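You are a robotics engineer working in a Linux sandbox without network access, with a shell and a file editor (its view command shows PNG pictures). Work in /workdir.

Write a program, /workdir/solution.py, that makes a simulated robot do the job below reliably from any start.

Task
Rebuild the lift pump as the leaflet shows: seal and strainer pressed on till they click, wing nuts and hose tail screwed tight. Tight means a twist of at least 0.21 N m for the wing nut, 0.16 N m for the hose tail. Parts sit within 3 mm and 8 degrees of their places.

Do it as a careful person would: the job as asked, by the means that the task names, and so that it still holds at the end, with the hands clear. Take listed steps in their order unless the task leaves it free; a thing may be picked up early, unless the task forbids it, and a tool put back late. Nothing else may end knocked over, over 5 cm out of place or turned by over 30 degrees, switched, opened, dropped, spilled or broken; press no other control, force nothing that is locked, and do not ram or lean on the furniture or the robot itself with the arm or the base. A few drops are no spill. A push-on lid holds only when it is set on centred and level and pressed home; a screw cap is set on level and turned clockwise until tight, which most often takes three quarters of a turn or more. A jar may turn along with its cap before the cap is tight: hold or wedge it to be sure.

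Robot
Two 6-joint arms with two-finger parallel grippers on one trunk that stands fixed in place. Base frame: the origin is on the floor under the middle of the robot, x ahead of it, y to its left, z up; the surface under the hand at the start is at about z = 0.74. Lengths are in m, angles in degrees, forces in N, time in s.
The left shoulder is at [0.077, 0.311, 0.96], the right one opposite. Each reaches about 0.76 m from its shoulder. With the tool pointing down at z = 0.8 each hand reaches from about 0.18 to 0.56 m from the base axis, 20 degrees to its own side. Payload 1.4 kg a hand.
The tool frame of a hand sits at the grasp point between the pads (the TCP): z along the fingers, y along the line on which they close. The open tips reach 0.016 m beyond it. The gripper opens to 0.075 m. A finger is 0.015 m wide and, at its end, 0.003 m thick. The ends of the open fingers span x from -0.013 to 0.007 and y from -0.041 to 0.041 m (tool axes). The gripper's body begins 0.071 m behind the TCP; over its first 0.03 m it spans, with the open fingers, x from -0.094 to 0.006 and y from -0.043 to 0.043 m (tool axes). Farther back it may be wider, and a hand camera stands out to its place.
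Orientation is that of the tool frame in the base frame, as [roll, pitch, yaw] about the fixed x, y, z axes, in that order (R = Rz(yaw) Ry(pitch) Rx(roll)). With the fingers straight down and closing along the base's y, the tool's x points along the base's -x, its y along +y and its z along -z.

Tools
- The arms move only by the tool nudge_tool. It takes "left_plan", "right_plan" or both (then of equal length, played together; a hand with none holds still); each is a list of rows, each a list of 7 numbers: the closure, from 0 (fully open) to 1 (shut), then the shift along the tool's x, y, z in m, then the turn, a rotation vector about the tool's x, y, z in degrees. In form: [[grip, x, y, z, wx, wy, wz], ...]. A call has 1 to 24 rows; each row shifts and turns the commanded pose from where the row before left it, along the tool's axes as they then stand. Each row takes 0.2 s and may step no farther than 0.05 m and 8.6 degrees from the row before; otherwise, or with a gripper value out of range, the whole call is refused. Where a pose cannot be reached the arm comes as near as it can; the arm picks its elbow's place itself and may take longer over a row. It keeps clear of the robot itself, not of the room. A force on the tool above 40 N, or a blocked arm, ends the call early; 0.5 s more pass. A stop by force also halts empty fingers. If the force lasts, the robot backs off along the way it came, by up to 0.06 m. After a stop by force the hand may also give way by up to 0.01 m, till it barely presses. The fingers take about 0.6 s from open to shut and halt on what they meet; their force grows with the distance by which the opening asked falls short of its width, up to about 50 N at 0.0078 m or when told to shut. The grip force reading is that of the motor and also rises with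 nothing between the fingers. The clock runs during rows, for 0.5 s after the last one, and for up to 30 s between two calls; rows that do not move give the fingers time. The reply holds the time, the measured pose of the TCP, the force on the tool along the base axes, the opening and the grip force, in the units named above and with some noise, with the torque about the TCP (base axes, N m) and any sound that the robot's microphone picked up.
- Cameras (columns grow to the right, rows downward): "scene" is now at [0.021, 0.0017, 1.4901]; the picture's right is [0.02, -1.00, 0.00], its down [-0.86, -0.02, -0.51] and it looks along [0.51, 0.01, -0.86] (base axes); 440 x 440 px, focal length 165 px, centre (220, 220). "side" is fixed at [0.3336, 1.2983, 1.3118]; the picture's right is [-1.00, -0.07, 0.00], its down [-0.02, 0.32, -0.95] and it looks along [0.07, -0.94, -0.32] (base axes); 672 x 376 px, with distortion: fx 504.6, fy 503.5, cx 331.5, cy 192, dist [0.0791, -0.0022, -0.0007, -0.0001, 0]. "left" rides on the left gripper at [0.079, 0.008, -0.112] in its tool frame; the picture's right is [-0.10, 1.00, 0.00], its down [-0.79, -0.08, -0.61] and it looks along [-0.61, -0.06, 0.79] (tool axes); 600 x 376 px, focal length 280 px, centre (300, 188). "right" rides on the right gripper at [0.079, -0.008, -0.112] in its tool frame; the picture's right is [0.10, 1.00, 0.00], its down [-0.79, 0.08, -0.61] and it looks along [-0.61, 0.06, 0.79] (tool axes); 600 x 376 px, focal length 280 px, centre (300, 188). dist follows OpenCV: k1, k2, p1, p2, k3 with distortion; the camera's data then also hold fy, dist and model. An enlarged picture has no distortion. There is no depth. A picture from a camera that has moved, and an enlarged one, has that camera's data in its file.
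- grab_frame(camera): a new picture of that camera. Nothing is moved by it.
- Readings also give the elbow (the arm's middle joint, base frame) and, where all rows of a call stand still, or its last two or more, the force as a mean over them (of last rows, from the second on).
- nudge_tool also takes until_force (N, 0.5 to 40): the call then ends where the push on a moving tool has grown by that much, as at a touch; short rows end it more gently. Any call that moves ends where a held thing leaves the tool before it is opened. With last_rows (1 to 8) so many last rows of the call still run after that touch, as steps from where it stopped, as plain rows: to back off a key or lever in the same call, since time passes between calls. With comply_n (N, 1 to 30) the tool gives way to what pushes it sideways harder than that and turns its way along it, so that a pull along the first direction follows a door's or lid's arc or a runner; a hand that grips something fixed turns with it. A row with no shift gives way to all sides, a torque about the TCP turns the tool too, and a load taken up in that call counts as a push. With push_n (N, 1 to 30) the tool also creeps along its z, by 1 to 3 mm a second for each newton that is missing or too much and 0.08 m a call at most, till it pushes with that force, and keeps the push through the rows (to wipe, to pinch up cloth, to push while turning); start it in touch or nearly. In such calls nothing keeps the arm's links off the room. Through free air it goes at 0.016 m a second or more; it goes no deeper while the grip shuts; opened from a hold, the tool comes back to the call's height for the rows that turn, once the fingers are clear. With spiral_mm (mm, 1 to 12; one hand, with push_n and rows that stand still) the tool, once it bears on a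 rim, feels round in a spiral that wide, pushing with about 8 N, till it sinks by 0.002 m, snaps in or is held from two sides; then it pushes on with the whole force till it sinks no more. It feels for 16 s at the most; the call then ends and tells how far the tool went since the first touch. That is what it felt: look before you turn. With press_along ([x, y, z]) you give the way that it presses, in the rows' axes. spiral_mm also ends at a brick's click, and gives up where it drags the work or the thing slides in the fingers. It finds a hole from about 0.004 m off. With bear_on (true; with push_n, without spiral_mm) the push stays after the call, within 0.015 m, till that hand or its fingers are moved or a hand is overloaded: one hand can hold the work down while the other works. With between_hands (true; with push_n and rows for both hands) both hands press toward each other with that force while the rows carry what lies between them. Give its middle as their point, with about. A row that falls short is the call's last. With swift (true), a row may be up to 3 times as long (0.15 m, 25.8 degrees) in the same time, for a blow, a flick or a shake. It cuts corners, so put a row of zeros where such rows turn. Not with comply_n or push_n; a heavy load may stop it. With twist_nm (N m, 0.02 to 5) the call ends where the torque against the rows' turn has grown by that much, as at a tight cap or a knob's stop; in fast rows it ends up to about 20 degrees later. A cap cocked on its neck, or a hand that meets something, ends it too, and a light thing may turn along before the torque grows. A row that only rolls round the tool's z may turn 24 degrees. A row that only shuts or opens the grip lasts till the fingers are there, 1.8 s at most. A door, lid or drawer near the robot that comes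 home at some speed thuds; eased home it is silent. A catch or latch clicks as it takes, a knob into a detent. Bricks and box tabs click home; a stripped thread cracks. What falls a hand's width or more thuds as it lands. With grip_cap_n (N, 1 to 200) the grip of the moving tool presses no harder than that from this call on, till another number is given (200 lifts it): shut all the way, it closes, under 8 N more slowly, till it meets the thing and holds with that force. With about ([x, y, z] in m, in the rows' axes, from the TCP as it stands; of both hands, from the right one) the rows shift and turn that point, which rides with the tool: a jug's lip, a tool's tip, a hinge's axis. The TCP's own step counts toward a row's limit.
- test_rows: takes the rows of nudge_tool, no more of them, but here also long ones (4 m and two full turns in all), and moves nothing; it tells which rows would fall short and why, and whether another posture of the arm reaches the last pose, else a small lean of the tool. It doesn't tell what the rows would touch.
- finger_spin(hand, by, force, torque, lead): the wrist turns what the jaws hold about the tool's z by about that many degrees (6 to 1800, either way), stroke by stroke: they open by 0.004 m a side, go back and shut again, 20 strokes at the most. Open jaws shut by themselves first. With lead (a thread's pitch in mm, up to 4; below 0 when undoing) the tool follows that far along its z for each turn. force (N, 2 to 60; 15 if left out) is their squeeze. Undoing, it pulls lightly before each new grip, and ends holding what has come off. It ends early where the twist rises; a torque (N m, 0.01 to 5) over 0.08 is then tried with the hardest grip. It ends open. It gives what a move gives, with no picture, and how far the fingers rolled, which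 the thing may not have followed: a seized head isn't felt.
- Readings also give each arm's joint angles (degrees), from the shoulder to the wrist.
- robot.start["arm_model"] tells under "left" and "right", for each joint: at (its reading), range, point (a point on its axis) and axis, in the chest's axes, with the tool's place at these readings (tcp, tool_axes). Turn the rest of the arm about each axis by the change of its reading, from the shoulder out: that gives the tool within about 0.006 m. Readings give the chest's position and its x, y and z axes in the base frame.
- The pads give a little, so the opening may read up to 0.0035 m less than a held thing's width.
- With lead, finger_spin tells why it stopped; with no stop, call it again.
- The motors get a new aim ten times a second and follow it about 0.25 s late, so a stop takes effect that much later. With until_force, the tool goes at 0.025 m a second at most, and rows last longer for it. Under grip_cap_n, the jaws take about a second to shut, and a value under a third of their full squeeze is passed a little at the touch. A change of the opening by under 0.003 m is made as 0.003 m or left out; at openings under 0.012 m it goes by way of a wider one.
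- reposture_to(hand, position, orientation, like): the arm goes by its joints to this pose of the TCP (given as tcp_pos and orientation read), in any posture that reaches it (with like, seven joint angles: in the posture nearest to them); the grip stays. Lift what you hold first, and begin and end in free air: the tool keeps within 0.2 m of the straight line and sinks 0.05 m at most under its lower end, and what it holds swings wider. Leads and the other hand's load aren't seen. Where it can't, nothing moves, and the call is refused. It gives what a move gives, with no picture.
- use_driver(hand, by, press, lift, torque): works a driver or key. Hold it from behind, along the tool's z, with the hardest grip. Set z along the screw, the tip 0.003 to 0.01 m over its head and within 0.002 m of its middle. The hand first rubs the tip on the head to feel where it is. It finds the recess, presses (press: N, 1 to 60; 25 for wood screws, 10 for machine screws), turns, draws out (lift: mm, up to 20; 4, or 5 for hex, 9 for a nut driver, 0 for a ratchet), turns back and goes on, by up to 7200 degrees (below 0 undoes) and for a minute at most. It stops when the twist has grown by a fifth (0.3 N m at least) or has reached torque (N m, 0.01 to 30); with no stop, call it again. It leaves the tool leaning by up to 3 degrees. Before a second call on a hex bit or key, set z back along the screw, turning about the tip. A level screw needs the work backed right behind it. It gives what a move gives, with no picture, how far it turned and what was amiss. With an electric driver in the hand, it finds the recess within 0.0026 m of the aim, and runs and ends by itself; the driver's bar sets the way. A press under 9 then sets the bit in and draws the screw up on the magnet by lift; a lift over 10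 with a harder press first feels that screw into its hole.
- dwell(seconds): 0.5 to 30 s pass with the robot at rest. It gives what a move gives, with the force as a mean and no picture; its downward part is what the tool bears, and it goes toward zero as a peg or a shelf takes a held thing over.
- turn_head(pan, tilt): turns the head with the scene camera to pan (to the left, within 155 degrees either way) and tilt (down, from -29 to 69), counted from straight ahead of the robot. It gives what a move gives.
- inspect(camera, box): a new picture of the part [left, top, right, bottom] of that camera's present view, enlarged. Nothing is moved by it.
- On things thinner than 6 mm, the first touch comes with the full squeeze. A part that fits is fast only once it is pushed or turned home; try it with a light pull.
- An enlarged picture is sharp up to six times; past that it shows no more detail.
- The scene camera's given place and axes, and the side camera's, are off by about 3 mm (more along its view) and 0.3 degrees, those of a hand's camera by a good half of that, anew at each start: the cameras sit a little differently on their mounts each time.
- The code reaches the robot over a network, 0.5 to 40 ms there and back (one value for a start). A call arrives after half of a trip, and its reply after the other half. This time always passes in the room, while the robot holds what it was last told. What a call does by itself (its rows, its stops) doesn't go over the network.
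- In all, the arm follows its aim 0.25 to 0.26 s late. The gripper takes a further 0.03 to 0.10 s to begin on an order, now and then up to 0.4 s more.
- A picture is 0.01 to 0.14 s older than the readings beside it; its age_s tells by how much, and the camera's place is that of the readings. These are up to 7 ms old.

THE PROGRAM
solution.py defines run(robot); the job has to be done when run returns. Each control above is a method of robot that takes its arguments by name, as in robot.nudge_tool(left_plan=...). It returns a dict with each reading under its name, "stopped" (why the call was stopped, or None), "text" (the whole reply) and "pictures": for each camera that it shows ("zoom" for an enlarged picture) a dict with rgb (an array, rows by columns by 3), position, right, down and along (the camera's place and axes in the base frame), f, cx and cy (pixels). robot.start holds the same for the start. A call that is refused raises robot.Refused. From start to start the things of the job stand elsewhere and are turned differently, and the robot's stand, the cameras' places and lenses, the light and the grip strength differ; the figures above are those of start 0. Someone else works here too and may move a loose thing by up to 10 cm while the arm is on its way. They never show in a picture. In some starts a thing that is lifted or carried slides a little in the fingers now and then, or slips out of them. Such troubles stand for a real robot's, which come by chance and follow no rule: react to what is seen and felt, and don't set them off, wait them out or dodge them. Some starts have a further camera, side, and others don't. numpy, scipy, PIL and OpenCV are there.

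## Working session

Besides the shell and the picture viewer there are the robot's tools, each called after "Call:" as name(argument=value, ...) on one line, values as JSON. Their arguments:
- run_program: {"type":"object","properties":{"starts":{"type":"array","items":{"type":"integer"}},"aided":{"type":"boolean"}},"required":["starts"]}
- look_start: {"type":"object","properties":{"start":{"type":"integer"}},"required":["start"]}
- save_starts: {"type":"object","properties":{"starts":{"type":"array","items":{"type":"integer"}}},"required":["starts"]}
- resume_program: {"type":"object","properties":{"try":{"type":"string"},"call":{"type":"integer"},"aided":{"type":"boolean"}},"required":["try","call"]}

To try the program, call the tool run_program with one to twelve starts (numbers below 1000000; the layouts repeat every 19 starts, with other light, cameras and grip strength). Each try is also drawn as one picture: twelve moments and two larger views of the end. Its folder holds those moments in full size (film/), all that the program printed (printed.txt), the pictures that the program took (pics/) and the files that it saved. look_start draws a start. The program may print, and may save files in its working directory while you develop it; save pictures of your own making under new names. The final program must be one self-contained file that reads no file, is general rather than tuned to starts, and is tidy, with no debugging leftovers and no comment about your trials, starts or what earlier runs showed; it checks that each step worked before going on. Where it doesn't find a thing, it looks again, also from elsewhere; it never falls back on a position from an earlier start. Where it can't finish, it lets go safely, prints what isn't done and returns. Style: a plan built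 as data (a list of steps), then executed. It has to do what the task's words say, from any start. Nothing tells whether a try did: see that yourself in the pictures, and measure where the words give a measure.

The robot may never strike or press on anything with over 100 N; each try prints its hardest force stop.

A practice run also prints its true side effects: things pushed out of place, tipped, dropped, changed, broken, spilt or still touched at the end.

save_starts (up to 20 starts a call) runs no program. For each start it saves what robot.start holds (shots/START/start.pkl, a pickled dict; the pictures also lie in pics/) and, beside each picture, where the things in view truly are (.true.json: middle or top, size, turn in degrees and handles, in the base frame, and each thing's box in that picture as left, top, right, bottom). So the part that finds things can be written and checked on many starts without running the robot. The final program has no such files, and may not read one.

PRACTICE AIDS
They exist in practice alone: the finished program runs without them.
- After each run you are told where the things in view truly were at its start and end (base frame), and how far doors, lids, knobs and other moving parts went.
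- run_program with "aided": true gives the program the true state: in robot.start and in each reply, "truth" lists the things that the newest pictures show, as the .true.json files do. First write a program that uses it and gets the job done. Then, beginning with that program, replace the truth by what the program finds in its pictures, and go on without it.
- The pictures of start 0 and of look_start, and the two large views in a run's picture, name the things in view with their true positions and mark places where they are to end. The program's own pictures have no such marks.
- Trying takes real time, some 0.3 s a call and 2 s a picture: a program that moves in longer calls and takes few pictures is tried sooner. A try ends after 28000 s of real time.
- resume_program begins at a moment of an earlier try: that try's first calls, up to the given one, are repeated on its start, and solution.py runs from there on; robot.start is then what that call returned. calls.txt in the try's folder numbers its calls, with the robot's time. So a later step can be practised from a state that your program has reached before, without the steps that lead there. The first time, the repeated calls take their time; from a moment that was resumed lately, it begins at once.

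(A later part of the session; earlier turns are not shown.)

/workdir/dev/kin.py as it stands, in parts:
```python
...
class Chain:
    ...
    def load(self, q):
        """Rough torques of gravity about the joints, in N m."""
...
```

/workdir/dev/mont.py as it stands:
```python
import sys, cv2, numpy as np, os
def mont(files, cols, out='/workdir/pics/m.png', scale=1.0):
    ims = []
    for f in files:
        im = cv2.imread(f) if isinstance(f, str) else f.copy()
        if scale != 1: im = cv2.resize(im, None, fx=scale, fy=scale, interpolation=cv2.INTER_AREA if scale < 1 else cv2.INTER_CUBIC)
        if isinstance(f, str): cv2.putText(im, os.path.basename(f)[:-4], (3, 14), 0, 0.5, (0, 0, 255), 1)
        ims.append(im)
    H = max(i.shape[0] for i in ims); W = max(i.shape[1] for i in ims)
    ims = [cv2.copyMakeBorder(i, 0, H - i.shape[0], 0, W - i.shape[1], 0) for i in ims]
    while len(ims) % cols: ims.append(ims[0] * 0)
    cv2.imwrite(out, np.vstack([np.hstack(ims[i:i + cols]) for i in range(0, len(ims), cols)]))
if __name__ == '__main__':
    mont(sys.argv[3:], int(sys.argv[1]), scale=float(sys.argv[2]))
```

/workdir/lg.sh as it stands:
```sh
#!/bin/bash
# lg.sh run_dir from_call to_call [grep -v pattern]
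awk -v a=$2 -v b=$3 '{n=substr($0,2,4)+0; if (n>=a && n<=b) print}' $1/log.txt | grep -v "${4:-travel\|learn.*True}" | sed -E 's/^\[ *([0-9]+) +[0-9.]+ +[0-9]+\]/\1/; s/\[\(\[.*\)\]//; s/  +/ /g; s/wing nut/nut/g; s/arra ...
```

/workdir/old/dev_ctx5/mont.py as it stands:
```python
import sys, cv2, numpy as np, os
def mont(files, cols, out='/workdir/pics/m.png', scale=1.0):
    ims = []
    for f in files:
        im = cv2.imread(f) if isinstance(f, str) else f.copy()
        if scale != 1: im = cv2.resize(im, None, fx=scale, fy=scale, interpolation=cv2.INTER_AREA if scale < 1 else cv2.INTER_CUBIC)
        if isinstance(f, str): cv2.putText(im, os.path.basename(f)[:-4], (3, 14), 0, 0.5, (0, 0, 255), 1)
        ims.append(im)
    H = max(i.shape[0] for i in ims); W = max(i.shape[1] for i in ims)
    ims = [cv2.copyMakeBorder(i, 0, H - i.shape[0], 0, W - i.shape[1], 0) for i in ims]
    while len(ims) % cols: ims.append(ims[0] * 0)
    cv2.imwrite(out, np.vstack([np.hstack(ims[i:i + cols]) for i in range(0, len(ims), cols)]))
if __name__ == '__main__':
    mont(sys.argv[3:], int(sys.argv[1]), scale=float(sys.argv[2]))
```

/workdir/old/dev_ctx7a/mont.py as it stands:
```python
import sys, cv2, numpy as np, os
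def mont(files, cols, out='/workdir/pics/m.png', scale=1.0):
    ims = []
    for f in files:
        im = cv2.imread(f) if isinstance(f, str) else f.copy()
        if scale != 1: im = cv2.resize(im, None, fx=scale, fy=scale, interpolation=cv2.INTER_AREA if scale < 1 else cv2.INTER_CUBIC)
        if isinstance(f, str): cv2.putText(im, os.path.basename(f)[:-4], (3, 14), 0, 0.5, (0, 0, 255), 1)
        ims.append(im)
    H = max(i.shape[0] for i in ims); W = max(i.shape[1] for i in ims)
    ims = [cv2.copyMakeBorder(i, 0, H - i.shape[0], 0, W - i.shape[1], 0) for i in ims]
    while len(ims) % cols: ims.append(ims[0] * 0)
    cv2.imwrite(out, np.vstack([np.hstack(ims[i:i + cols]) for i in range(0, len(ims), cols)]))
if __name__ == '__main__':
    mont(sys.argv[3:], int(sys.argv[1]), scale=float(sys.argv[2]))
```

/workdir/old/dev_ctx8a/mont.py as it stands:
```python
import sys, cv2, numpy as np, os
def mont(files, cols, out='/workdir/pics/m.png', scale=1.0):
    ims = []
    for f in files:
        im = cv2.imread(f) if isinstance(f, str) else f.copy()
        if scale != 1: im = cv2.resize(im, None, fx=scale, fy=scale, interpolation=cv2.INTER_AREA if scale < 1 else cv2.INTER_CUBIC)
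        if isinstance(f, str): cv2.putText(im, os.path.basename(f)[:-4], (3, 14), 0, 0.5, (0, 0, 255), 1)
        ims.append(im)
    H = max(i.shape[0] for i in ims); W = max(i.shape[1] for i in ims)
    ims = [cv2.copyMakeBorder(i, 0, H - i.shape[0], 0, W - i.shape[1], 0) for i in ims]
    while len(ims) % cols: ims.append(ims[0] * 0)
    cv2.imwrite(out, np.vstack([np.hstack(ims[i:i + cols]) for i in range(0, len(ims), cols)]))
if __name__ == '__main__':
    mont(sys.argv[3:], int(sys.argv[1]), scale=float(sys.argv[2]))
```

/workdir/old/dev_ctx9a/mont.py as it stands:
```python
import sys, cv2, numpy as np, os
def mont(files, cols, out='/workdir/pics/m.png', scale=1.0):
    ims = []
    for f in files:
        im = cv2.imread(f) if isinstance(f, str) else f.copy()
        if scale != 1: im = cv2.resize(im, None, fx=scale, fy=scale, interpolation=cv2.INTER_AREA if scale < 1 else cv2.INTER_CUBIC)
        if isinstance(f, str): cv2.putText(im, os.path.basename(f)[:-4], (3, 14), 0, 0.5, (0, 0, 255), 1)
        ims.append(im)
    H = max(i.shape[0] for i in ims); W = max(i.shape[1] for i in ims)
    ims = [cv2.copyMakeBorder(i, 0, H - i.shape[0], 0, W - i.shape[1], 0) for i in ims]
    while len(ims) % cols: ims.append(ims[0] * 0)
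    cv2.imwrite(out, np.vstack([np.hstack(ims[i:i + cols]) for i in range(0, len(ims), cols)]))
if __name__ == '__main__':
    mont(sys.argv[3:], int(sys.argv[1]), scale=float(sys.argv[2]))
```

Call:
run_program(starts=[72,73,42,50])

```text
start 72: the program ran to its end; ended at 965 s after 489 calls; force stops 0; side effects: none; picture: runs/032_start72/film.png
truly, at the start (base frame, m): pump impeller middle [0.47, 0.2, 0.769], turned -90.0 degrees; pump gasket middle [0.58, 0.184, 0.764], turned -90.0 degrees; pump cover middle [0.392, -0.032, 0.757], turned 78.0 degrees; valve poppet middle [0.654, 0.324, 0.759], turned -160.0 degrees; shaft seal middle [0.47, 0.135, 0.765], turned -90.0 degrees; wing nut middle [0.404, -0.141, 0.747], turned -18.0 degrees; wing nut middle [0.63, -0.249, 0.761], turned -76.0 degrees; wing nut middle [0.501, -0.201, 0.761], turned -112.0 degrees; inlet strainer middle [0.361, -0.229, 0.751], turned 104.0 degrees; hose tail middle [0.618, 0.268, 0.772], turned 111.0 degrees; pump motor middle [0.545, 0.03, 0.797], turned -90.0 degrees; lift pump kit board middle [0.545, 0.02, 0.753], turned -90.0 degrees
truly, at the end (base frame, m): pump impeller middle [0.546, 0.02, 0.834], turned -96.0 degrees; pump gasket middle [0.58, 0.184, 0.764], turned -90.0 degrees; pump cover middle [0.392, -0.033, 0.757], turned 78.0 degrees; valve poppet middle [0.654, 0.324, 0.759], turned -160.0 degrees; shaft seal middle [0.545, 0.02, 0.814], turned -104.0 degrees; wing nut middle [0.404, -0.141, 0.747], turned -18.0 degrees; wing nut middle [0.629, -0.247, 0.761], turned -77.0 degrees; wing nut middle [0.502, -0.199, 0.761], turned -112.0 degrees; inlet strainer middle [0.361, -0.229, 0.751], turned 104.0 degrees; hose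 tail middle [0.618, 0.268, 0.772], turned 111.0 degrees; orange t-shirt middle [0.684, -0.422, 0.777], its own corners (two of the hem, then the upper outer ends) [[0.612, -0.421, 0.741], [0.683, -0.408, 0.742], [0.736, -0.511, 0.741], [0.635, -0.348, 0.742]], the middle of its top edge [0.773, -0.433, 0.745], 18% lying open
Trouble: the impeller is not home
Trouble: no impeller is to be found
Trouble: no impeller is to be found
Trouble: no impeller is to be found
Trouble: no impeller is to be found
Not done: impeller, gasket, cover, wing nut, wing nut, wing nut, strainer, poppet, hose tail

start 73: the program ran to its end; ended at 1424 s after 831 calls; force stops 0; side effects: none; picture: runs/032_start73/film.png
truly, at the start (base frame, m): pump impeller middle [0.27, 0.2, 0.769], turned -90.0 degrees; pump gasket middle [0.38, 0.184, 0.764], turned -90.0 degrees; pump cover middle [0.388, -0.243, 0.766], turned -106.0 degrees; valve poppet middle [0.304, 0.365, 0.759], turned 46.0 degrees; shaft seal middle [0.27, 0.135, 0.765], turned -90.0 degrees; wing nut middle [0.462, 0.117, 0.761], turned 9.0 degrees; wing nut middle [0.234, -0.062, 0.761], turned -76.0 degrees; inlet strainer middle [0.511, -0.03, 0.751], turned -139.0 degrees; hose tail middle [0.462, 0.331, 0.758], turned 40.0 degrees; pump motor middle [0.345, 0.03, 0.797], turned -90.0 degrees; lift pump kit board middle [0.345, 0.02, 0.753], turned -90.0 degrees; lift pump leaflet middle [0.629, -0.004, 0.873], turned -95.0 degrees; orange t-shirt middle [0.484, -0.422, 0.777], its own corners (two of the hem, then the upper outer ends) [[0.412, -0.421, 0.741], [0.483, -0.408, 0.742], [0.536, -0.511, 0.741], [0.435, -0.348, 0.742]], the middle of its top edge [0.573, -0.433, 0.745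], 18% lying open
truly, at the end (base frame, m): pump impeller middle [0.345, 0.02, 0.826], turned -89.0 degrees; pump gasket middle [0.344, 0.009, 0.822], turned -90.0 degrees; pump cover middle [0.344, 0.009, 0.836], turned -90.0 degrees; valve poppet middle [0.304, 0.365, 0.759], turned 46.0 degrees; shaft seal middle [0.345, 0.02, 0.814], turned -104.0 degrees; wing nut middle [0.345, -0.024, 0.84], turned -52.0 degrees; wing nut middle [0.383, 0.042, 0.841], turned 19.0 degrees; inlet strainer middle [0.511, -0.03, 0.751], turned -139.0 degrees; hose tail middle [0.462, 0.331, 0.758], turned 40.0 degrees; orange t-shirt middle [0.484, -0.422, 0.777], its own corners (two of the hem, then the upper outer ends) [[0.412, -0.421, 0.741], [0.483, -0.408, 0.742], [0.536, -0.511, 0.741], [0.435, -0.348, 0.742]], the middle of its top edge [0.573, -0.433, 0.745], 18% lying open; pump motor middle [0.345, 0.03, 0.797], turned -90.0 degrees; lift pump kit board middle [0.345, 0.02, 0.753], turned -90.0 degrees
Trouble: the fingers missed the wing nut
Trouble: the arm fell short
Trouble: the arm fell short
Trouble: no wing nut is to be found
Trouble: the arm fell short
Not done: wing nut, strainer, poppet, hose tail

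start 42: the program ran to its end; ended at 2259 s after 1388 calls; force stops 1, the hardest at 41 N; side effects: none; picture: runs/032_start42/film.png
truly, at the start (base frame, m): pump impeller middle [0.37, 0.2, 0.769], turned -90.0 degrees; pump gasket middle [0.48, 0.184, 0.764], turned -90.0 degrees; pump cover middle [0.312, 0.016, 0.764], turned -28.0 degrees; valve poppet middle [0.42, 0.254, 0.773], turned -34.0 degrees; shaft seal middle [0.37, 0.135, 0.765], turned -90.0 degrees; wing nut middle [0.292, -0.219, 0.747], turned 30.0 degrees; wing nut middle [0.391, -0.287, 0.747], turned -81.0 degrees; wing nut middle [0.561, -0.239, 0.761], turned 6.0 degrees; inlet strainer middle [0.292, -0.089, 0.751], turned 120.0 degrees; hose tail middle [0.615, 0.292, 0.753], turned 81.0 degrees; pump motor middle [0.445, 0.03, 0.797], turned -90.0 degrees; lift pump kit board middle [0.445, 0.02, 0.753], turned -90.0 degrees
truly, at the end (base frame, m): pump impeller middle [0.445, 0.02, 0.826], turned -89.0 degrees; pump gasket middle [0.445, 0.01, 0.822], turned -89.0 degrees; pump cover middle [0.454, 0.025, 0.836], turned 30.0 degrees; valve poppet middle [0.445, 0.082, 0.833], turned -56.0 degrees; shaft seal middle [0.445, 0.02, 0.814], turned -98.0 degrees; wing nut middle [0.483, 0.042, 0.84], turned -64.0 degrees; wing nut middle [0.445, -0.024, 0.84], turned -73.0 degrees; wing nut middle [0.407, 0.042, 0.84], turned -172.0 degrees; inlet strainer middle [0.444, 0.02, 0.849], turned 130.0 degrees; hose tail middle [0.37, -0.108, 0.775], turned 26.0 degrees; orange t-shirt middle [0.584, -0.422, 0.777], its own corners (two of the hem, then the upper outer ends) [[0.512, -0.421, 0.741], [0.583, -0.408, 0.742], [0.636, -0.511, 0.741], [0.535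, -0.348, 0.742]], the middle of its top edge [0.673, -0.433, 0.745], 18% lying open; pump motor middle [0.445, 0.03, 0.797], turned -90.0 degrees; lift pump kit board middle [0.445, 0.02, 0.753], turned -90.0 degrees
Trouble: the fingers missed the wing nut
Trouble: stopped in row 4 (left hand): the held thing left the tool; the commanded pose is now the measured one
Trouble: stopped in row 3 (right hand): the held thing left the tool; the commanded pose is now the measured one
Trouble: stopped in row 13 (left hand): the held thing left the tool; the commanded pose is now the measured one
Trouble: the fingers missed the wing nut
Trouble: no hose tail is to be found
Trouble: no hose tail is to be found
Trouble: no hose tail is to be found
Trouble: the hose tail is not where it was
Trouble: no hose tail is to be found
Not done: hose tail

start 50: the program ran to its end; ended at 1472 s after 1078 calls; force stops 0; side effects: none; picture: runs/032_start50/film.png
truly, at the start (base frame, m): pump impeller middle [0.42, 0.25, 0.769], turned -90.0 degrees; pump gasket middle [0.53, 0.234, 0.764], turned -90.0 degrees; pump cover middle [0.588, -0.179, 0.766], turned -112.0 degrees; valve poppet middle [0.655, 0.33, 0.747], turned 91.0 degrees; shaft seal middle [0.42, 0.185, 0.765], turned -90.0 degrees; wing nut middle [0.551, -0.027, 0.761], turned 8.0 degrees; wing nut middle [0.572, 0.14, 0.761], turned 122.0 degrees; wing nut middle [0.503, -0.172, 0.761], turned 61.0 degrees; inlet strainer middle [0.432, -0.256, 0.751], turned -88.0 degrees; hose tail middle [0.332, 0.354, 0.758], turned -3.0 degrees; pump motor middle [0.495, 0.08, 0.797], turned -90.0 degrees; lift pump kit board middle [0.495, 0.07, 0.753], turned -90.0 degrees
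truly, at the end (base frame, m): pump impeller middle [0.495, 0.07, 0.826], turned -93.0 degrees; pump gasket middle [0.495, 0.059, 0.822], turned -91.0 degrees; pump cover middle [0.495, 0.06, 0.836], turned -90.0 degrees; valve poppet middle [0.495, 0.132, 0.833], turned 55.0 degrees; shaft seal middle [0.495, 0.07, 0.814], turned -103.0 degrees; wing nut middle [0.533, 0.092, 0.84], turned -74.0 degrees; wing nut middle [0.457, 0.092, 0.84], turned 126.0 degrees; wing nut middle [0.495, 0.026, 0.84], turned 99.0 degrees; inlet strainer middle [0.495, 0.071, 0.849], turned -106.0 degrees; hose tail middle [0.495, 0.132, 0.848], turned 59.0 degrees; orange t-shirt middle [0.634, -0.372, 0.777], its own corners (two of the hem, then the upper outer ends) [[0.563, -0.371, 0.741], [0.633, -0.358, 0.742], [0.686, -0.461, 0.741], [0.585, -0.298, 0.742]], the middle of its top edge [0.723, -0.383, 0.745], 18% lying open; pump motor middle [0.495, 0.08, 0.797], turned -90.0 degrees; lift pump kit board middle [0.495, 0.07, 0.753], turned -90.0 degrees
Trouble: stopped in row 10 (left hand): the held thing left the tool; the commanded pose is now the measured one
Trouble: the strainer does not go on
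Trouble: the strainer is not where it was
The pump is rebuilt.
```

```bash
cd /workdir; for s in 72 73 42 50; do echo == $s; grep "STEP\|!!" runs/032_start$s/log.txt | grep -v "torque grew" | cut -c1-130; done; W=200 ./lg.sh runs/032_start72 85 230 "learn.*True\|grip\|travel" | head -70
```

```text
== 72
[  39   62.4  149]  STEP 0 seal again 0
[  83  109.8  224]  STEP 1 impeller again 0
[ 128  158.1  314]  !! carry_out Trouble the impeller is not home 
[ 131  163.5  319]  STEP 1 impeller again 1
[ 218  360.3  608]   !! locate Trouble no impeller is to be found 
[ 221  366.6  613]  STEP 1 impeller again 2
[ 314  573.1  891]   !! locate Trouble no impeller is to be found 
[ 317  577.6  894]  STEP 1 impeller again 3
[ 407  784.9 1185]   !! locate Trouble no impeller is to be found 
[ 410  789.2 1188]  STEP 1 impeller again 4
[ 486  961.5 1433]   !! locate Trouble no impeller is to be found 
== 73
[  41   63.9  150]  STEP 0 seal again 0
[  83  106.6  223]  STEP 1 impeller again 0
[ 128  156.1  322]  STEP 2 gasket again 0
[ 157  185.5  384]  STEP 3 cover again 0
[ 185  217.4  437]  STEP 4 wing nut again 0
[ 337  454.6 1286]  STEP 5 wing nut again 0
[ 529  738.6 1957]  STEP 6 wing nut again 0
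[ 553  789.0 2024]   !! take Trouble the fingers missed the wing nut 
[ 557  796.1 2032]  STEP 6 wing nut again 1
[ 617  936.0 2225]      !! run Stopped the arm fell short 
[ 621  939.9 2229]  STEP 6 wing nut again 2
[ 676 1070.6 2416]      !! run Stopped the arm fell short 
[ 680 1074.8 2420]  STEP 6 wing nut again 3
[ 751 1236.8 2654]   !! locate Trouble no wing nut is to be found 
[ 754 1241.8 2659]  STEP 6 wing nut again 4
[ 827 1417.5 2922]      !! run Stopped the arm fell short 
== 42
[  39   64.2  149]  STEP 0 seal again 0
[  84  112.6  225]  STEP 1 impeller again 0
[ 163  202.6  403]     !! run Stopped stopped in row 2 (left hand): the force on the tool passed its limit at 41 N (the readings a
[ 169  206.6  412]  STEP 2 gasket again 0
[ 196  233.1  464]  STEP 3 cover again 0
[ 225  264.1  522]  STEP 4 wing nut again 0
[ 382  520.6 1323]  STEP 5 wing nut again 0
[ 394  542.3 1357]   !! take Trouble the fingers missed the wing nut 
[ 398  548.7 1365]  STEP 5 wing nut again 1
[ 436  610.5 1466]     !! run Stopped stopped in row 4 (left hand): the held thing left the tool; the commanded pose is now the me
[ 440  617.5 1472]  STEP 5 wing nut again 2
[ 476  669.1 1555]     !! run Stopped stopped in row 3 (right hand): the held thing left the tool; the commanded pose is now the m
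[ 480  674.5 1560]  STEP 5 wing nut again 3
[ 588  860.1 1963]     !! run Stopped stopped in row 13 (left hand): the held thing left the tool; the commanded pose is now the m
[ 593  868.7 1974]  STEP 5 wing nut again 4
[ 646  952.2 2202]  STEP 6 wing nut again 0
[ 683 1008.9 2286]   !! take Trouble the fingers missed the wing nut 
[ 687 1015.1 2294]  STEP 6 wing nut again 1
[ 853 1281.0 2931]  STEP 7 strainer again 0
[ 898 1329.6 3025]  STEP 8 poppet again 0
[ 926 1356.9 3076]  STEP 9 hose tail again 0
[1063 1608.5 3436]   !! locate Trouble no hose tail is to be found 
[1066 1613.1 3440]  STEP 9 hose tail again 1
[1144 1777.3 3653]   !! locate Trouble no hose tail is to be found 
[1147 1781.9 3657]  STEP 9 hose tail again 2
[1229 1947.5 3876]   !! locate Trouble no hose tail is to be found 
[1232 1952.1 3880]  STEP 9 hose tail again 3
[1300 2072.6 4043]  !! carry_out Trouble the hose tail is not where it was 
[1303 2078.1 4047]  STEP 9 hose tail again 4
[1385 2254.1 4268]   !! locate Trouble no hose tail is to be found 
== 50
[  41   63.5  130]  STEP 0 seal again 0
[  85  113.0  218]  STEP 1 impeller again 0
[ 130  159.7  310]  STEP 2 gasket again 0
[ 157  186.1  366]  STEP 3 cover again 0
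[ 186  220.2  431]  STEP 4 wing nut again 0
[ 403  517.4 1605]  STEP 5 wing nut again 0
[ 521  709.2 2065]     !! run Stopped stopped in row 10 (left hand): the held thing left the tool; the commanded pose is now the m
[ 526  717.0 2092]  STEP 5 wing nut again 1
[ 632  838.1 2534]  STEP 6 wing nut again 0
[ 791 1085.7 3223]  STEP 7 strainer again 0
[ 860 1181.8 3496]   !! put_on Trouble the strainer does not go on 
[ 870 1195.0 3519]  STEP 7 strainer again 1
[ 882 1207.3 3541]  !! carry_out Trouble the strainer is not where it was 
[ 885 1215.5 3547]  STEP 7 strainer again 2
[ 945 1287.7 3680]  STEP 8 poppet again 0
[ 998 1356.7 3802]  STEP 9 hose tail again 0
87 sight True impeller mid [466.4 207.1 769. ] tilt 0 yaw 2 moved [-0.35 -0.33 0.5 0.02 0.03 -1.32] ['0.47/0.89/1.28', '0.47/0.88/1.26'] [] o013
87 choose ('left', 'p [463.5 207.7 786. ] yaw -13 tilt 30 side 0', 'w 16/32', ([ 3, 0, 11]), 'direct', '', 'c5 2.7s')
90 sight True impeller mid [465.6 206.4 769.1] tilt 0 yaw 2 moved [-0.72 -0.6 0.08 0.13 -0.16 0.2 ] ['0.45/0.84/1.11'] o014
90 choose ('left', 'p [462.8 207. 786.1] yaw -13 tilt 30 side 0', 'w 16/32', ([ 3, 0, 11]), 'direct', '', 'c5 0.0s')
90 TAKE impeller mid [465.6 206.4 769.1] tilt 0 yaw 2
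93 sight True impeller mid [466.2 208.6 769.6] tilt 1 yaw 3 moved [ 0.63 2.17 0.46 0.03 -0.33 0.48] ['0.36/0.64/0.70'] o015
97 held True impeller 0.38 [-1.12 -0.04 -0.25 -4.01 0.01 -6.83] open 14.4 world impeller mid [464.6 207.7 806.3] tilt 1 yaw 10 [] o016
97 PUT ON
100 held True impeller 0.38 [-0. 0. 0.07 -0.16 0.04 -0.04] open 14.4 world impeller mid [543.2 30. 862.6] tilt 1 yaw 1 o017
103 held True impeller 0.44 [ 0.05 -0.03 0.04 0.17 0.11 -0.08] open 14.4 world impeller mid [542.3 29.7 847.2] tilt 0 yaw 1 o018
104 settle [-0.13 0.68 -0.21 -0.06 -0.04 -0.12] tries 1
105 feel_in True [ 0.53 0.62 -1.07] calls 1 F [-5.7, 1.7, 1.0]
110 on seat impeller True 0.40 [-0.06 0.17 11.2 -1.2 0.01 -1.5 ] 7] yaw -23 tilt 30 side -0 [] o019
110 PRESS 27
116 settle [-0.74 -0.09 0.56 -0.1 0.04 0.08] tries 3
117 feel_in True [ 0.66 -1.93 -1.91] calls 1 F [4.9, -2.9, 1.9]
119 F [-1.6, 0.6, 4.2] [539.93 28.9 857.96]
120 F [0.7, -1.8, 8.5] [545.99 25.54 850.11]
121 F [-0.4, -1.1, 17.7] [548.4 24.7 844.52]
122 F [-2.2, 0.0, 25.6] [546.28 26.6 838.21]
123 F [-2.3, -0.2, 31.5] [544.85 26.99 833.32]
126 pressed 
128 on seat impeller False 0.15 [-0.01 -0.04 9.32 -1.97 3.72 -0.13] .4] yaw -30 tilt 39 side 1 [] o020
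128 !! carry_out Trouble the impeller is not home 
128 RECOVER
131 STEP 1 impeller again 1
134 on seat impeller False 0.20 [ 0.04 0.06 8.75 0.42 3.92 -1.02] .1] yaw -29 tilt 30 side 0 [] o021
134 LOCATE impeller
142 SURVEY board [542.24 27.39 754. ] 0.3 leaflet [744. -6.] -13 o022
142 cover mid [384.7 -36. 763.4] tilt 11 yaw 57
142 gasket mid [577.1 202.9 763.7] tilt 0 yaw 0
142 impeller mid [ 397.7 -138.9 758.6] tilt 5 yaw 134
142 strainer mid [ 359.6 -222.5 751. ] tilt 180 yaw 2
142 hose tail mid [613.9 275.6 772.5] tilt 2 yaw 0
142 poppet mid [650.6 332.7 759.1] tilt 1 yaw -21
142 nut mid [ 627.4 -239.5 761. ] tilt 90 yaw -78
142 nut mid [ 499.9 -191.2 763.5] tilt 180 yaw 81
142 nut mid [393.2 -0.5 746.2] tilt 117 yaw -107
142 runners-up [('impeller', ([ 627., -247., 762.])), ('impeller', ([ 504., -191., 762.])), ('strainer', ([399., 156., 763.])), ('hose tail', ([467., 276., 766.])), ('nut', ([414., -75., 759.])), ('nu
146 sight False impeller mid [ 397.7 -138.9 758.6] tilt 5 yaw 134 moved [0. 0. 0. 0. 0. 0.] ['0.08/0.26/0.06', '0.09/0.28/0.08'] [] o023
149 sight False impeller mid [ 626.6 -247. 762.1] tilt 2 yaw -32 moved [0. 0. 0. 0. 0. 0.] ['0.06/0.23/0.02', '0.11/0.27/0.08'] [] o024
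153 sight False impeller mid [ 504.5 -191.4 761.5] tilt 0 yaw -22 moved [0. 0. 0. 0. 0. 0.] ['0.06/0.22/0.01', '0.06/0.25/0.05'] [] o025
159 sight False impeller mid [593.4 335.4 747.4] tilt 13 yaw 64 moved [0. 0. 0. 0. 0. 0.] ['0.12/0.17/0.04', '0.02/0.00/-0.46'] [] o026
165 sight False impeller mid [ 656.9 -118. 762.3] tilt 3 yaw -100 moved [0. 0. 0. 0. 0. 0.] ['0.30/0.57/0.51', '0.04/0.00/-0.27'] [] o027
196 sight False impeller mid [ 732.5 -295.1 748.5] tilt 0 yaw -164 moved [0. 0. 0. 0. 0. 0.] ['0.33/0.54/0.57', '0.01/0.00/-0.20'] [] o028
212 sight False impeller mid [664.2 238.5 757.3] tilt 31 yaw -77 moved [0. 0. 0. 0. 0. 0.] ['0.58/0.56/0.47', '0.20/0.00/-0.11'] [] o029
218 sight False impeller mid [ 678.6 -198.5 743.7] tilt 2 yaw 17 moved [0. 0. 0. 0. 0. 0.] ['0.00/0.00/-0.19', '0.08/0.23/-0.01'] [] o030
218 !! locate Trouble no impeller is to be found 
218 RECOVER
221 STEP 1 impeller again 2
224 on seat impeller False 0.21 [ 0.1 0.1 8.56 0.37 3.94 -1.12] . ] yaw -29 tilt 30 side 0 [] o031
224 LOCATE impeller
```

```bash
cd /workdir && python3 dev/mont.py 3 0.75 runs/032_start72/o01[5689]*.jpg runs/032_start72/o02[01]*.jpg
```

```text
(no output)
```

View /workdir/pics/m.png

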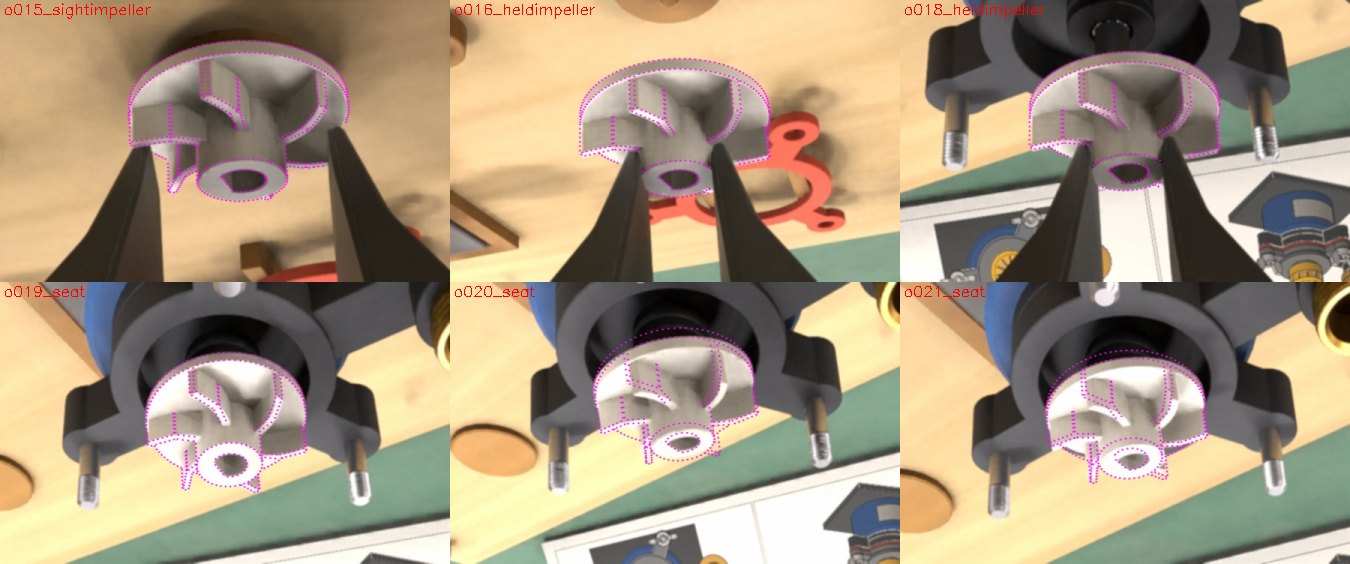

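```bash
cd /workdir && for d in runs/02[89]_* runs/03[12]_*; do [ -f $d/log.txt ] || continue; echo "${d:5}: $(awk '/STEP 1 impeller again 0/,/STEP 2|again 1/' $d/log.txt | grep 'on seat\|PRESS\|feel_in' | sed -E 's/.*on seat impeller (True|False) ([0-9.]+) \[([^]]*)\].*tilt (-?[0-9]+).*/[\3] t\4/; s/.*PRESS ([0-9]+)/P\1/; s/.*feel_in (True|False).*calls ([0-9]+).*/f\2/; s/  +/ /g; s/(\.[0-9])[0-9]/\1/g' | tr '\n' ' ')"; done; W=200 ./lg.sh runs/032_start42 105 170 "learn.*True\|grip\|held"
```

```text
028_start1: f1 [-0.2 0.0 11.1 -2.8 0.9 -0.9] t19 P27 f1 [-0. 0.0 6.0 -0.4 -1.9 -0.4] t19 P31 f4 
028_start11: f1 [ 0.1 -0.1 11.8 -0.4 0.0 -0.7] t20 P27 f1 [ 0.1 0.2 0.4 -0.1 -0.1 -0.2 ] t19 
028_start17: f1 [-0.4 0.1 11.4 -1.2 -0.4 0.3] t10 P27 f1 [-1.2 -0.8 9.4 -6.9 -9. 1.3] t15 P31 f1 [-0.1 0.1 0.5 -0.0 -0.0 1.4] t16 
028_start6: f1 [-0.4 0.2 11.4 -0.7 0.0 -0.4] t11 P27 f1 [ 0.0 0.0 0.3 0.0 -0.1 0.6] t15 
029_start38: f2 [ 0.3 0.2 11.6 -3.1 3.3 -2.1] t31 P27 f1 [ 0.0 0.0 0.2 0.0 -0.2 -0.1] t23 
029_start52: f1 [ 0.3 0.1 11.5 -3.5 4.5 -2.4] t31 P27 f1 [ 0.0 -0.0 0.1 0.0 -0.1 -2.8] t30 
029_start53: 
029_start54: f1 [ 0.2 0.2 11.1 0.0 1.5 -0.1] t10 P27 f1 [-0.0 0.0 0.3 0.0 -0.1 0.2] t15 
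031_start26: f1 [ 0.1 0.3 11.0 -1.8 -0.2 0.2] t10 P27 f1 [ 0.1 0.0 0.1 0.0 -0.1 0.6] t15 
031_start34: f1 [-0.2 -0.0 11.0 -0.5 -0.8 -1.2] t29 P27 f1 [-0.2 -0.0 6.3 1.0 6.7 -4.0] t41 P31 f1 [-0.0 -0.1 0.2 -0.0 -0.2 -3.7] t37 
031_start35: f1 [ 0.0 -0.0 11.3 -1.2 0.1 0.4 ] t10 P27 f1 [-0.0 0.1 0.5 0.0 -0.0 -0.0] t15 
031_start36: f1 [ 0.6 0.5 11.8 -0.6 -0.0 0.1] t10 P27 f1 [ 0.0 -0.0 0.3 0.0 -0.1 0.7 ] t14 
032_start42: f1 [-0.1 0.4 11.5 -0.3 -0.0 -0.5] t20 P27 f1 [-0.2 -0.2 5.9 -0.2 -2.2 0.8] t20 P31 f4 [-0.0 0.1 6.9 1.7 6.7 1.7] t21 P34 f1 [ 0. 0.0 0.4 -0.0 -0.1 3.0] t20 
032_start50: f1 [ 0.0 0.1 9.8 -0.0 0.0 -0.2] t19 P27 f1 [-0.0 -0.0 0.1 0.0 -0.2 -0.4 ] t24 
032_start72: f1 [-0.0 0.1 11.2 -1.2 0.0 -1.5 ] t30 P27 f1 [-0.0 -0.0 9.3 -1.9 3.7 -0.1] t39 
032_start73: f1 [ 0.1 0.2 11.2 -1.0 0.4 0.1] t9 P27 f1 [-0.0 -0.0 0.3 0.0 -0.1 2.4] t14 
107 settle [-0.04 -0.08 -0.19 0.03 0.17 -0.06] tries 3
108 feel_in True [ 0.45 0.52 -0.77] calls 1 F [-0.8, -0.2, 4.0]
113 on seat impeller True 0.48 [-0.17 0.4 11.5 -0.32 -0.09 -0.54] 6] yaw -26 tilt 20 side -1 [] o019
113 PRESS 27
113 travel left p [444.4 25.6 882.1] yaw -36 tilt 20 side 0
117 settle [-0.26 -0.32 -0.08 -0.16 -0.04 0.09] tries 1
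118 feel_in True [-0.31 -0.26 -1.77] calls 1 F [-0.5, -0.1, 2.5]
120 F [-5.1, 2.5, 6.0] [440.92 27.58 857.63]
121 F [2.9, -2.4, 15.3] [441.44 28.73 856.85]
122 F [0.4, 0.3, 19.9] [440.39 27.99 855.46]
123 F [-0.5, -1.4, 24.4] [439.22 30.36 852.52]
124 F [-0.7, 0.0, 28.9] [437.46 30.73 847.15]
127 pressed 
129 on seat impeller True 0.25 [-0.25 -0.21 5.94 -0.23 -2.22 0.81] .4] yaw -35 tilt 20 side 0 [] o020
129 PRESS 31
129 travel left p [444.4 25.6 876.6] yaw -36 tilt 20 side 0
135 settle [-1.51 0.45 -0.23 0. 0.21 -0.2 ] tries 3
139 feel_in True [ 0.45 -2.67 -1.26] calls 4 F [-6.0, 5.4, 0.5]
141 F [3.4, -0.8, 6.2] [444.24 23.09 855.07]
142 F [-2.0, 1.6, 11.0] [444.38 24.21 853.5 ]
143 F [-2.9, 1.3, 17.3] [444.09 24.04 852.32]
144 F [-1.3, 0.0, 24.1] [442.59 25.39 849.56]
145 F [0.5, -0.5, 28.3] [440.17 25.52 843.33]
146 F [-5.1, 0.6, 34.6] [439.87 26.75 841.78]
149 pressed 
151 on seat impeller True 0.39 [-0.09 0.12 6.98 1.73 6.79 1.78] . ] yaw -37 tilt 21 side 1 [] o021
151 PRESS 34
151 travel left p [444.4 25.6 877.6] yaw -36 tilt 20 side 0
155 settle [-0.02 0.52 -0.2 -0.09 -0.1 0.25] tries 1
156 feel_in True [ 0.22 0.38 -1.4 ] calls 1 F [-0.7, 0.4, 0.7]
158 F [-5.1, 3.0, 8.4] [441.39 27.88 854.07]
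159 F [-3.4, 2.1, 14.9] [441.68 29.42 852.89]
160 F [0.2, -0.3, 20.4] [439.64 28.86 850.9 ]
161 F [-2.2, -0.3, 25.9] [438.9 31.07 846.45]
162 F [-3.5, 0.3, 29.1] [437.74 31.31 837.77]
163 <nudge_tool {}> stopped in row 2 (left hand): the force on the tool passed its limit at 41 N (the readings are from after the stop); the commanded pose is now the measured one
163 !! run Stopped stopped in row 2 (left hand): the force on the tool passed its limit at 41 N (the readings are from after the stop); the commanded pose is now the measured one 
167 pressed 
169 on seat impeller True 0.46 [ 0. 0.01 0.46 -0.05 -0.11 3.04] 4] yaw -36 tilt 20 side -0 [] o022
169 STEP 2 gasket again 0
169 LOCATE gasket
169 travel left p [467.7 203.1 858.2] yaw -13 tilt 10 side 0
```

```bash
cd /workdir && W=200 ./lg.sh runs/032_start73 529 622 "learn.*True\|grip" | cut -c1-190 | head -70
```

```text
529 on seat nut True 0.40 [-0.05 0.03 0.02 -0.47 -0.52 19.28] .1] yaw 19 tilt 17 side -0 [] o089
529 STEP 6 nut again 0
529 LOCATE nut
539 SURVEY board [345.47 17.44 754. ] 0.1 leaflet [538. 3.] -5 o090
539 strainer mid [512.3 -31.8 751. ] tilt 180 yaw 2
539 hose tail mid [461.8 329.3 757.9] tilt 0 yaw -7
539 poppet mid [303.7 363.1 759. ] tilt 0 yaw -8
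539 runners-up [('hose tail', ([260., 252., 780.]))]
540 travel left p [181.1 15.5 901.7] yaw -130 tilt -0 side 0
542 travel left p [176. 39.8 906.9] yaw -108 tilt -0 side 0
545 sight True nut mid [170.4 28.8 746.9] tilt 90 yaw 100 moved [ 0.13 1.1 -0.13 19.36 3.36 -1.23] ['0.41/0.79/0.72', '0.47/0.78/0.78'] [] o091
545 choose ('right', 'p [178.6 29.6 759.2] yaw 10 tilt -10 side 3', 'w 29/45', ([ 3, 0, 13]), 'detour', '', 'c32 0.8s')
546 travel right p [178.6 29.6 804.2] yaw 10 tilt -10 side 3
548 choose ('right', 'p [178.6 29.6 759.2] yaw 10 tilt -10 side 3', 'w 29/45', ([ 3, 0, 13]), 'detour', '', 'c32 0.8s')
548 TAKE nut mid [170.4 28.8 746.9] tilt 90 yaw 100
551 sight False nut mid [170.4 28.8 746.9] tilt 90 yaw 100 moved [0. 0. 0. 0. 0. 0.] ['0.00/0.00/-1.00'] o092
553 <nudge_tool {}> heard: thud
553 !! take Trouble the fingers missed the nut 
553 RECOVER
557 STEP 6 nut again 1
557 LOCATE nut
557 travel left p [175.8 41.4 906.7] yaw -108 tilt -0 side 0
560 sight False nut mid [170.4 28.8 746.9] tilt 90 yaw 100 moved [0. 0. 0. 0. 0. 0.] ['0.00/0.00/-1.00', '0.32/0.00/0.05'] [] o093
570 SURVEY board [345.47 17.44 754. ] 0.1 leaflet [538. 3.] -5 o094
570 strainer mid [512.3 -32. 751. ] tilt 180 yaw 1
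570 hose tail mid [462. 329.2 757.6] tilt 1 yaw -2
570 poppet mid [303.7 363. 759. ] tilt 0 yaw -8
570 runners-up [('hose tail', ([259., 252., 780.]))]
570 travel left p [181.1 15.5 901.7] yaw -130 tilt -0 side 0
572 travel left p [183.3 164.1 901.7] yaw -133 tilt -0 side 0
575 travel right p [ 206.5 -265.4 827.6] yaw 13 tilt -20 side 0
578 travel left p [211.1 301.4 827.5] yaw 1 tilt -20 side 0
581 travel left p [413.9 54.6 845.9] yaw -120 tilt 30 side 0
583 travel right p [ 485.9 -212. 831.6] yaw 11 tilt 30 side 0
587 sight False nut mid [ 526.2 -204.4 746. ] tilt 117 yaw 109 moved [0. 0. 0. 0. 0. 0.] ['0.76/0.32/0.48', '0.09/0.00/-0.03'] [] o095
587 travel right p [ 175.5 -424.1 901.5] yaw -132 tilt -0 side 0
589 travel left p [171.3 431.9 901.7] yaw 135 tilt -0 side 0
592 travel left p [ 172.1 -129.1 896.7] yaw -119 tilt 10 side 0
595 travel left p [406.2 105.7 846.9] yaw 28 tilt -10 side 0
597 travel right p [ 431. -270.7 842.2] yaw 4 tilt -0 side 0
600 travel left p [538.2 283.7 835.7] yaw 18 tilt 10 side 0
603 travel left p [430.7 421.4 835.7] yaw 18 tilt -0 side 0
605 travel left p [322.1 415.5 835.7] yaw 24 tilt -0 side 0
607 travel right p [ 329.7 -281. 841.6] yaw 4 tilt -0 side 0
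610 travel right p [ 610.6 -388. 827. ] yaw -9 tilt 30 side 0
612 travel right p [363.6 -27.9 856.2] yaw 123 tilt 10 side 0
615 travel left p [161.8 318.9 902. ] yaw 9 tilt -10 side 0
617 <nudge_tool {}> left hand out of reach, approached as far as the arm can: row 4 (row 4: the arm would meet the robot's body; short by 0.031 m and 5.0 degrees)
617 !! run Stopped the arm fell short 
617 RECOVER
621 STEP 6 nut again 2
621 LOCATE nut
```

```bash
cd /workdir && python3 - <<'E'
import json,glob,numpy as np
fs=[]
for f in sorted(glob.glob('runs/032_start73/pics/*.json')):
    d=json.load(open(f)); p=np.array(d['position'])*1000
    if p[2]<1100 and p[0]<260 and abs(p[1]-40)<130 and f.split('/')[-1][:3].isdigit() and 540<int(f.split('/')[-1].split('_')[0])<680: print(f[-13:], p.round(), round(d['f']))
E
sed -n 540,560p runs/032_start73/calls.txt | tr '\n' ';'
```

```text
589_zoom.json [ 225.   72. 1011.] 458
591_left.json [ 192.  113. 1015.] 280
592_zoom.json [ 192.  113. 1015.] 1133
599_zoom.json [131.   6. 890.] 1301
607_left.json [ 194.  114. 1017.] 280
608_zoom.json [ 194.  114. 1017.] 1144
620_zoom.json [ 224.   74. 1011.] 458
644_zoom.json [212. -49. 994.] 459
540 762.5 s nudge_tool;541 767.2 s nudge_tool;542 767.3 s inspect;543 772.0 s nudge_tool;544 772.0 s grab_frame;545 772.2 s inspect;546 775.5 s nudge_tool;547 779.6 s nudge_tool;548 783.7 s nudge_tool;549 785.6 s nudge_tool;550 787.0 s nudge_tool;551 787.0 s inspect;552 787.8 s nudge_tool;553 789.0 s nudge_tool;554 789.7 s nudge_tool;555 790.6 s nudge_tool;556 792.0 s nudge_tool;557 796.1 s nudge_tool;558 802.0 s nudge_tool;559 802.0 s grab_frame;560 802.1 s inspect;
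```

```bash
cd /workdir && python3 dev/mont.py 2 0.9 runs/032_start73/pics/589_zoom.png runs/032_start73/pics/591_left.png runs/032_start73/o091*.jpg runs/032_start73/pics/620_zoom.png; grep -n "learn" runs/032_start73/log.txt | tail -12 | head -6 | cut -c1-170
```

```text
358:[ 474  687.1 1786]     learn left True 0.58 n403 [ 1.11 -0.86 -0.33 -0.1  -0.12 -0.07] q3 86 
371:[ 488  699.2 1824]     learn left True 0.66 n398 [ 0.3   0.12  0.26 -0.01  0.04  0.  ] q3 87 
384:[ 502  713.7 1864]     learn left True 0.66 n409 [ 0.17  0.06  0.01 -0.02  0.05  0.01] q3 86 
395:[ 514  727.4 1918]     learn left True 0.66 n402 [ 0.23 -0.1  -0.08 -0.03  0.04  0.01] q3 87 
408:[ 528  738.6 1956]    learn left True 0.66 n211 [0.24 1.24 0.12 0.01 0.03 0.09] q3 89 
419:[ 544  772.0 2007]    learn left True 0.53 n192 [-0.38  0.84 -0.54  0.11  0.1   0.04] q3 109 
```

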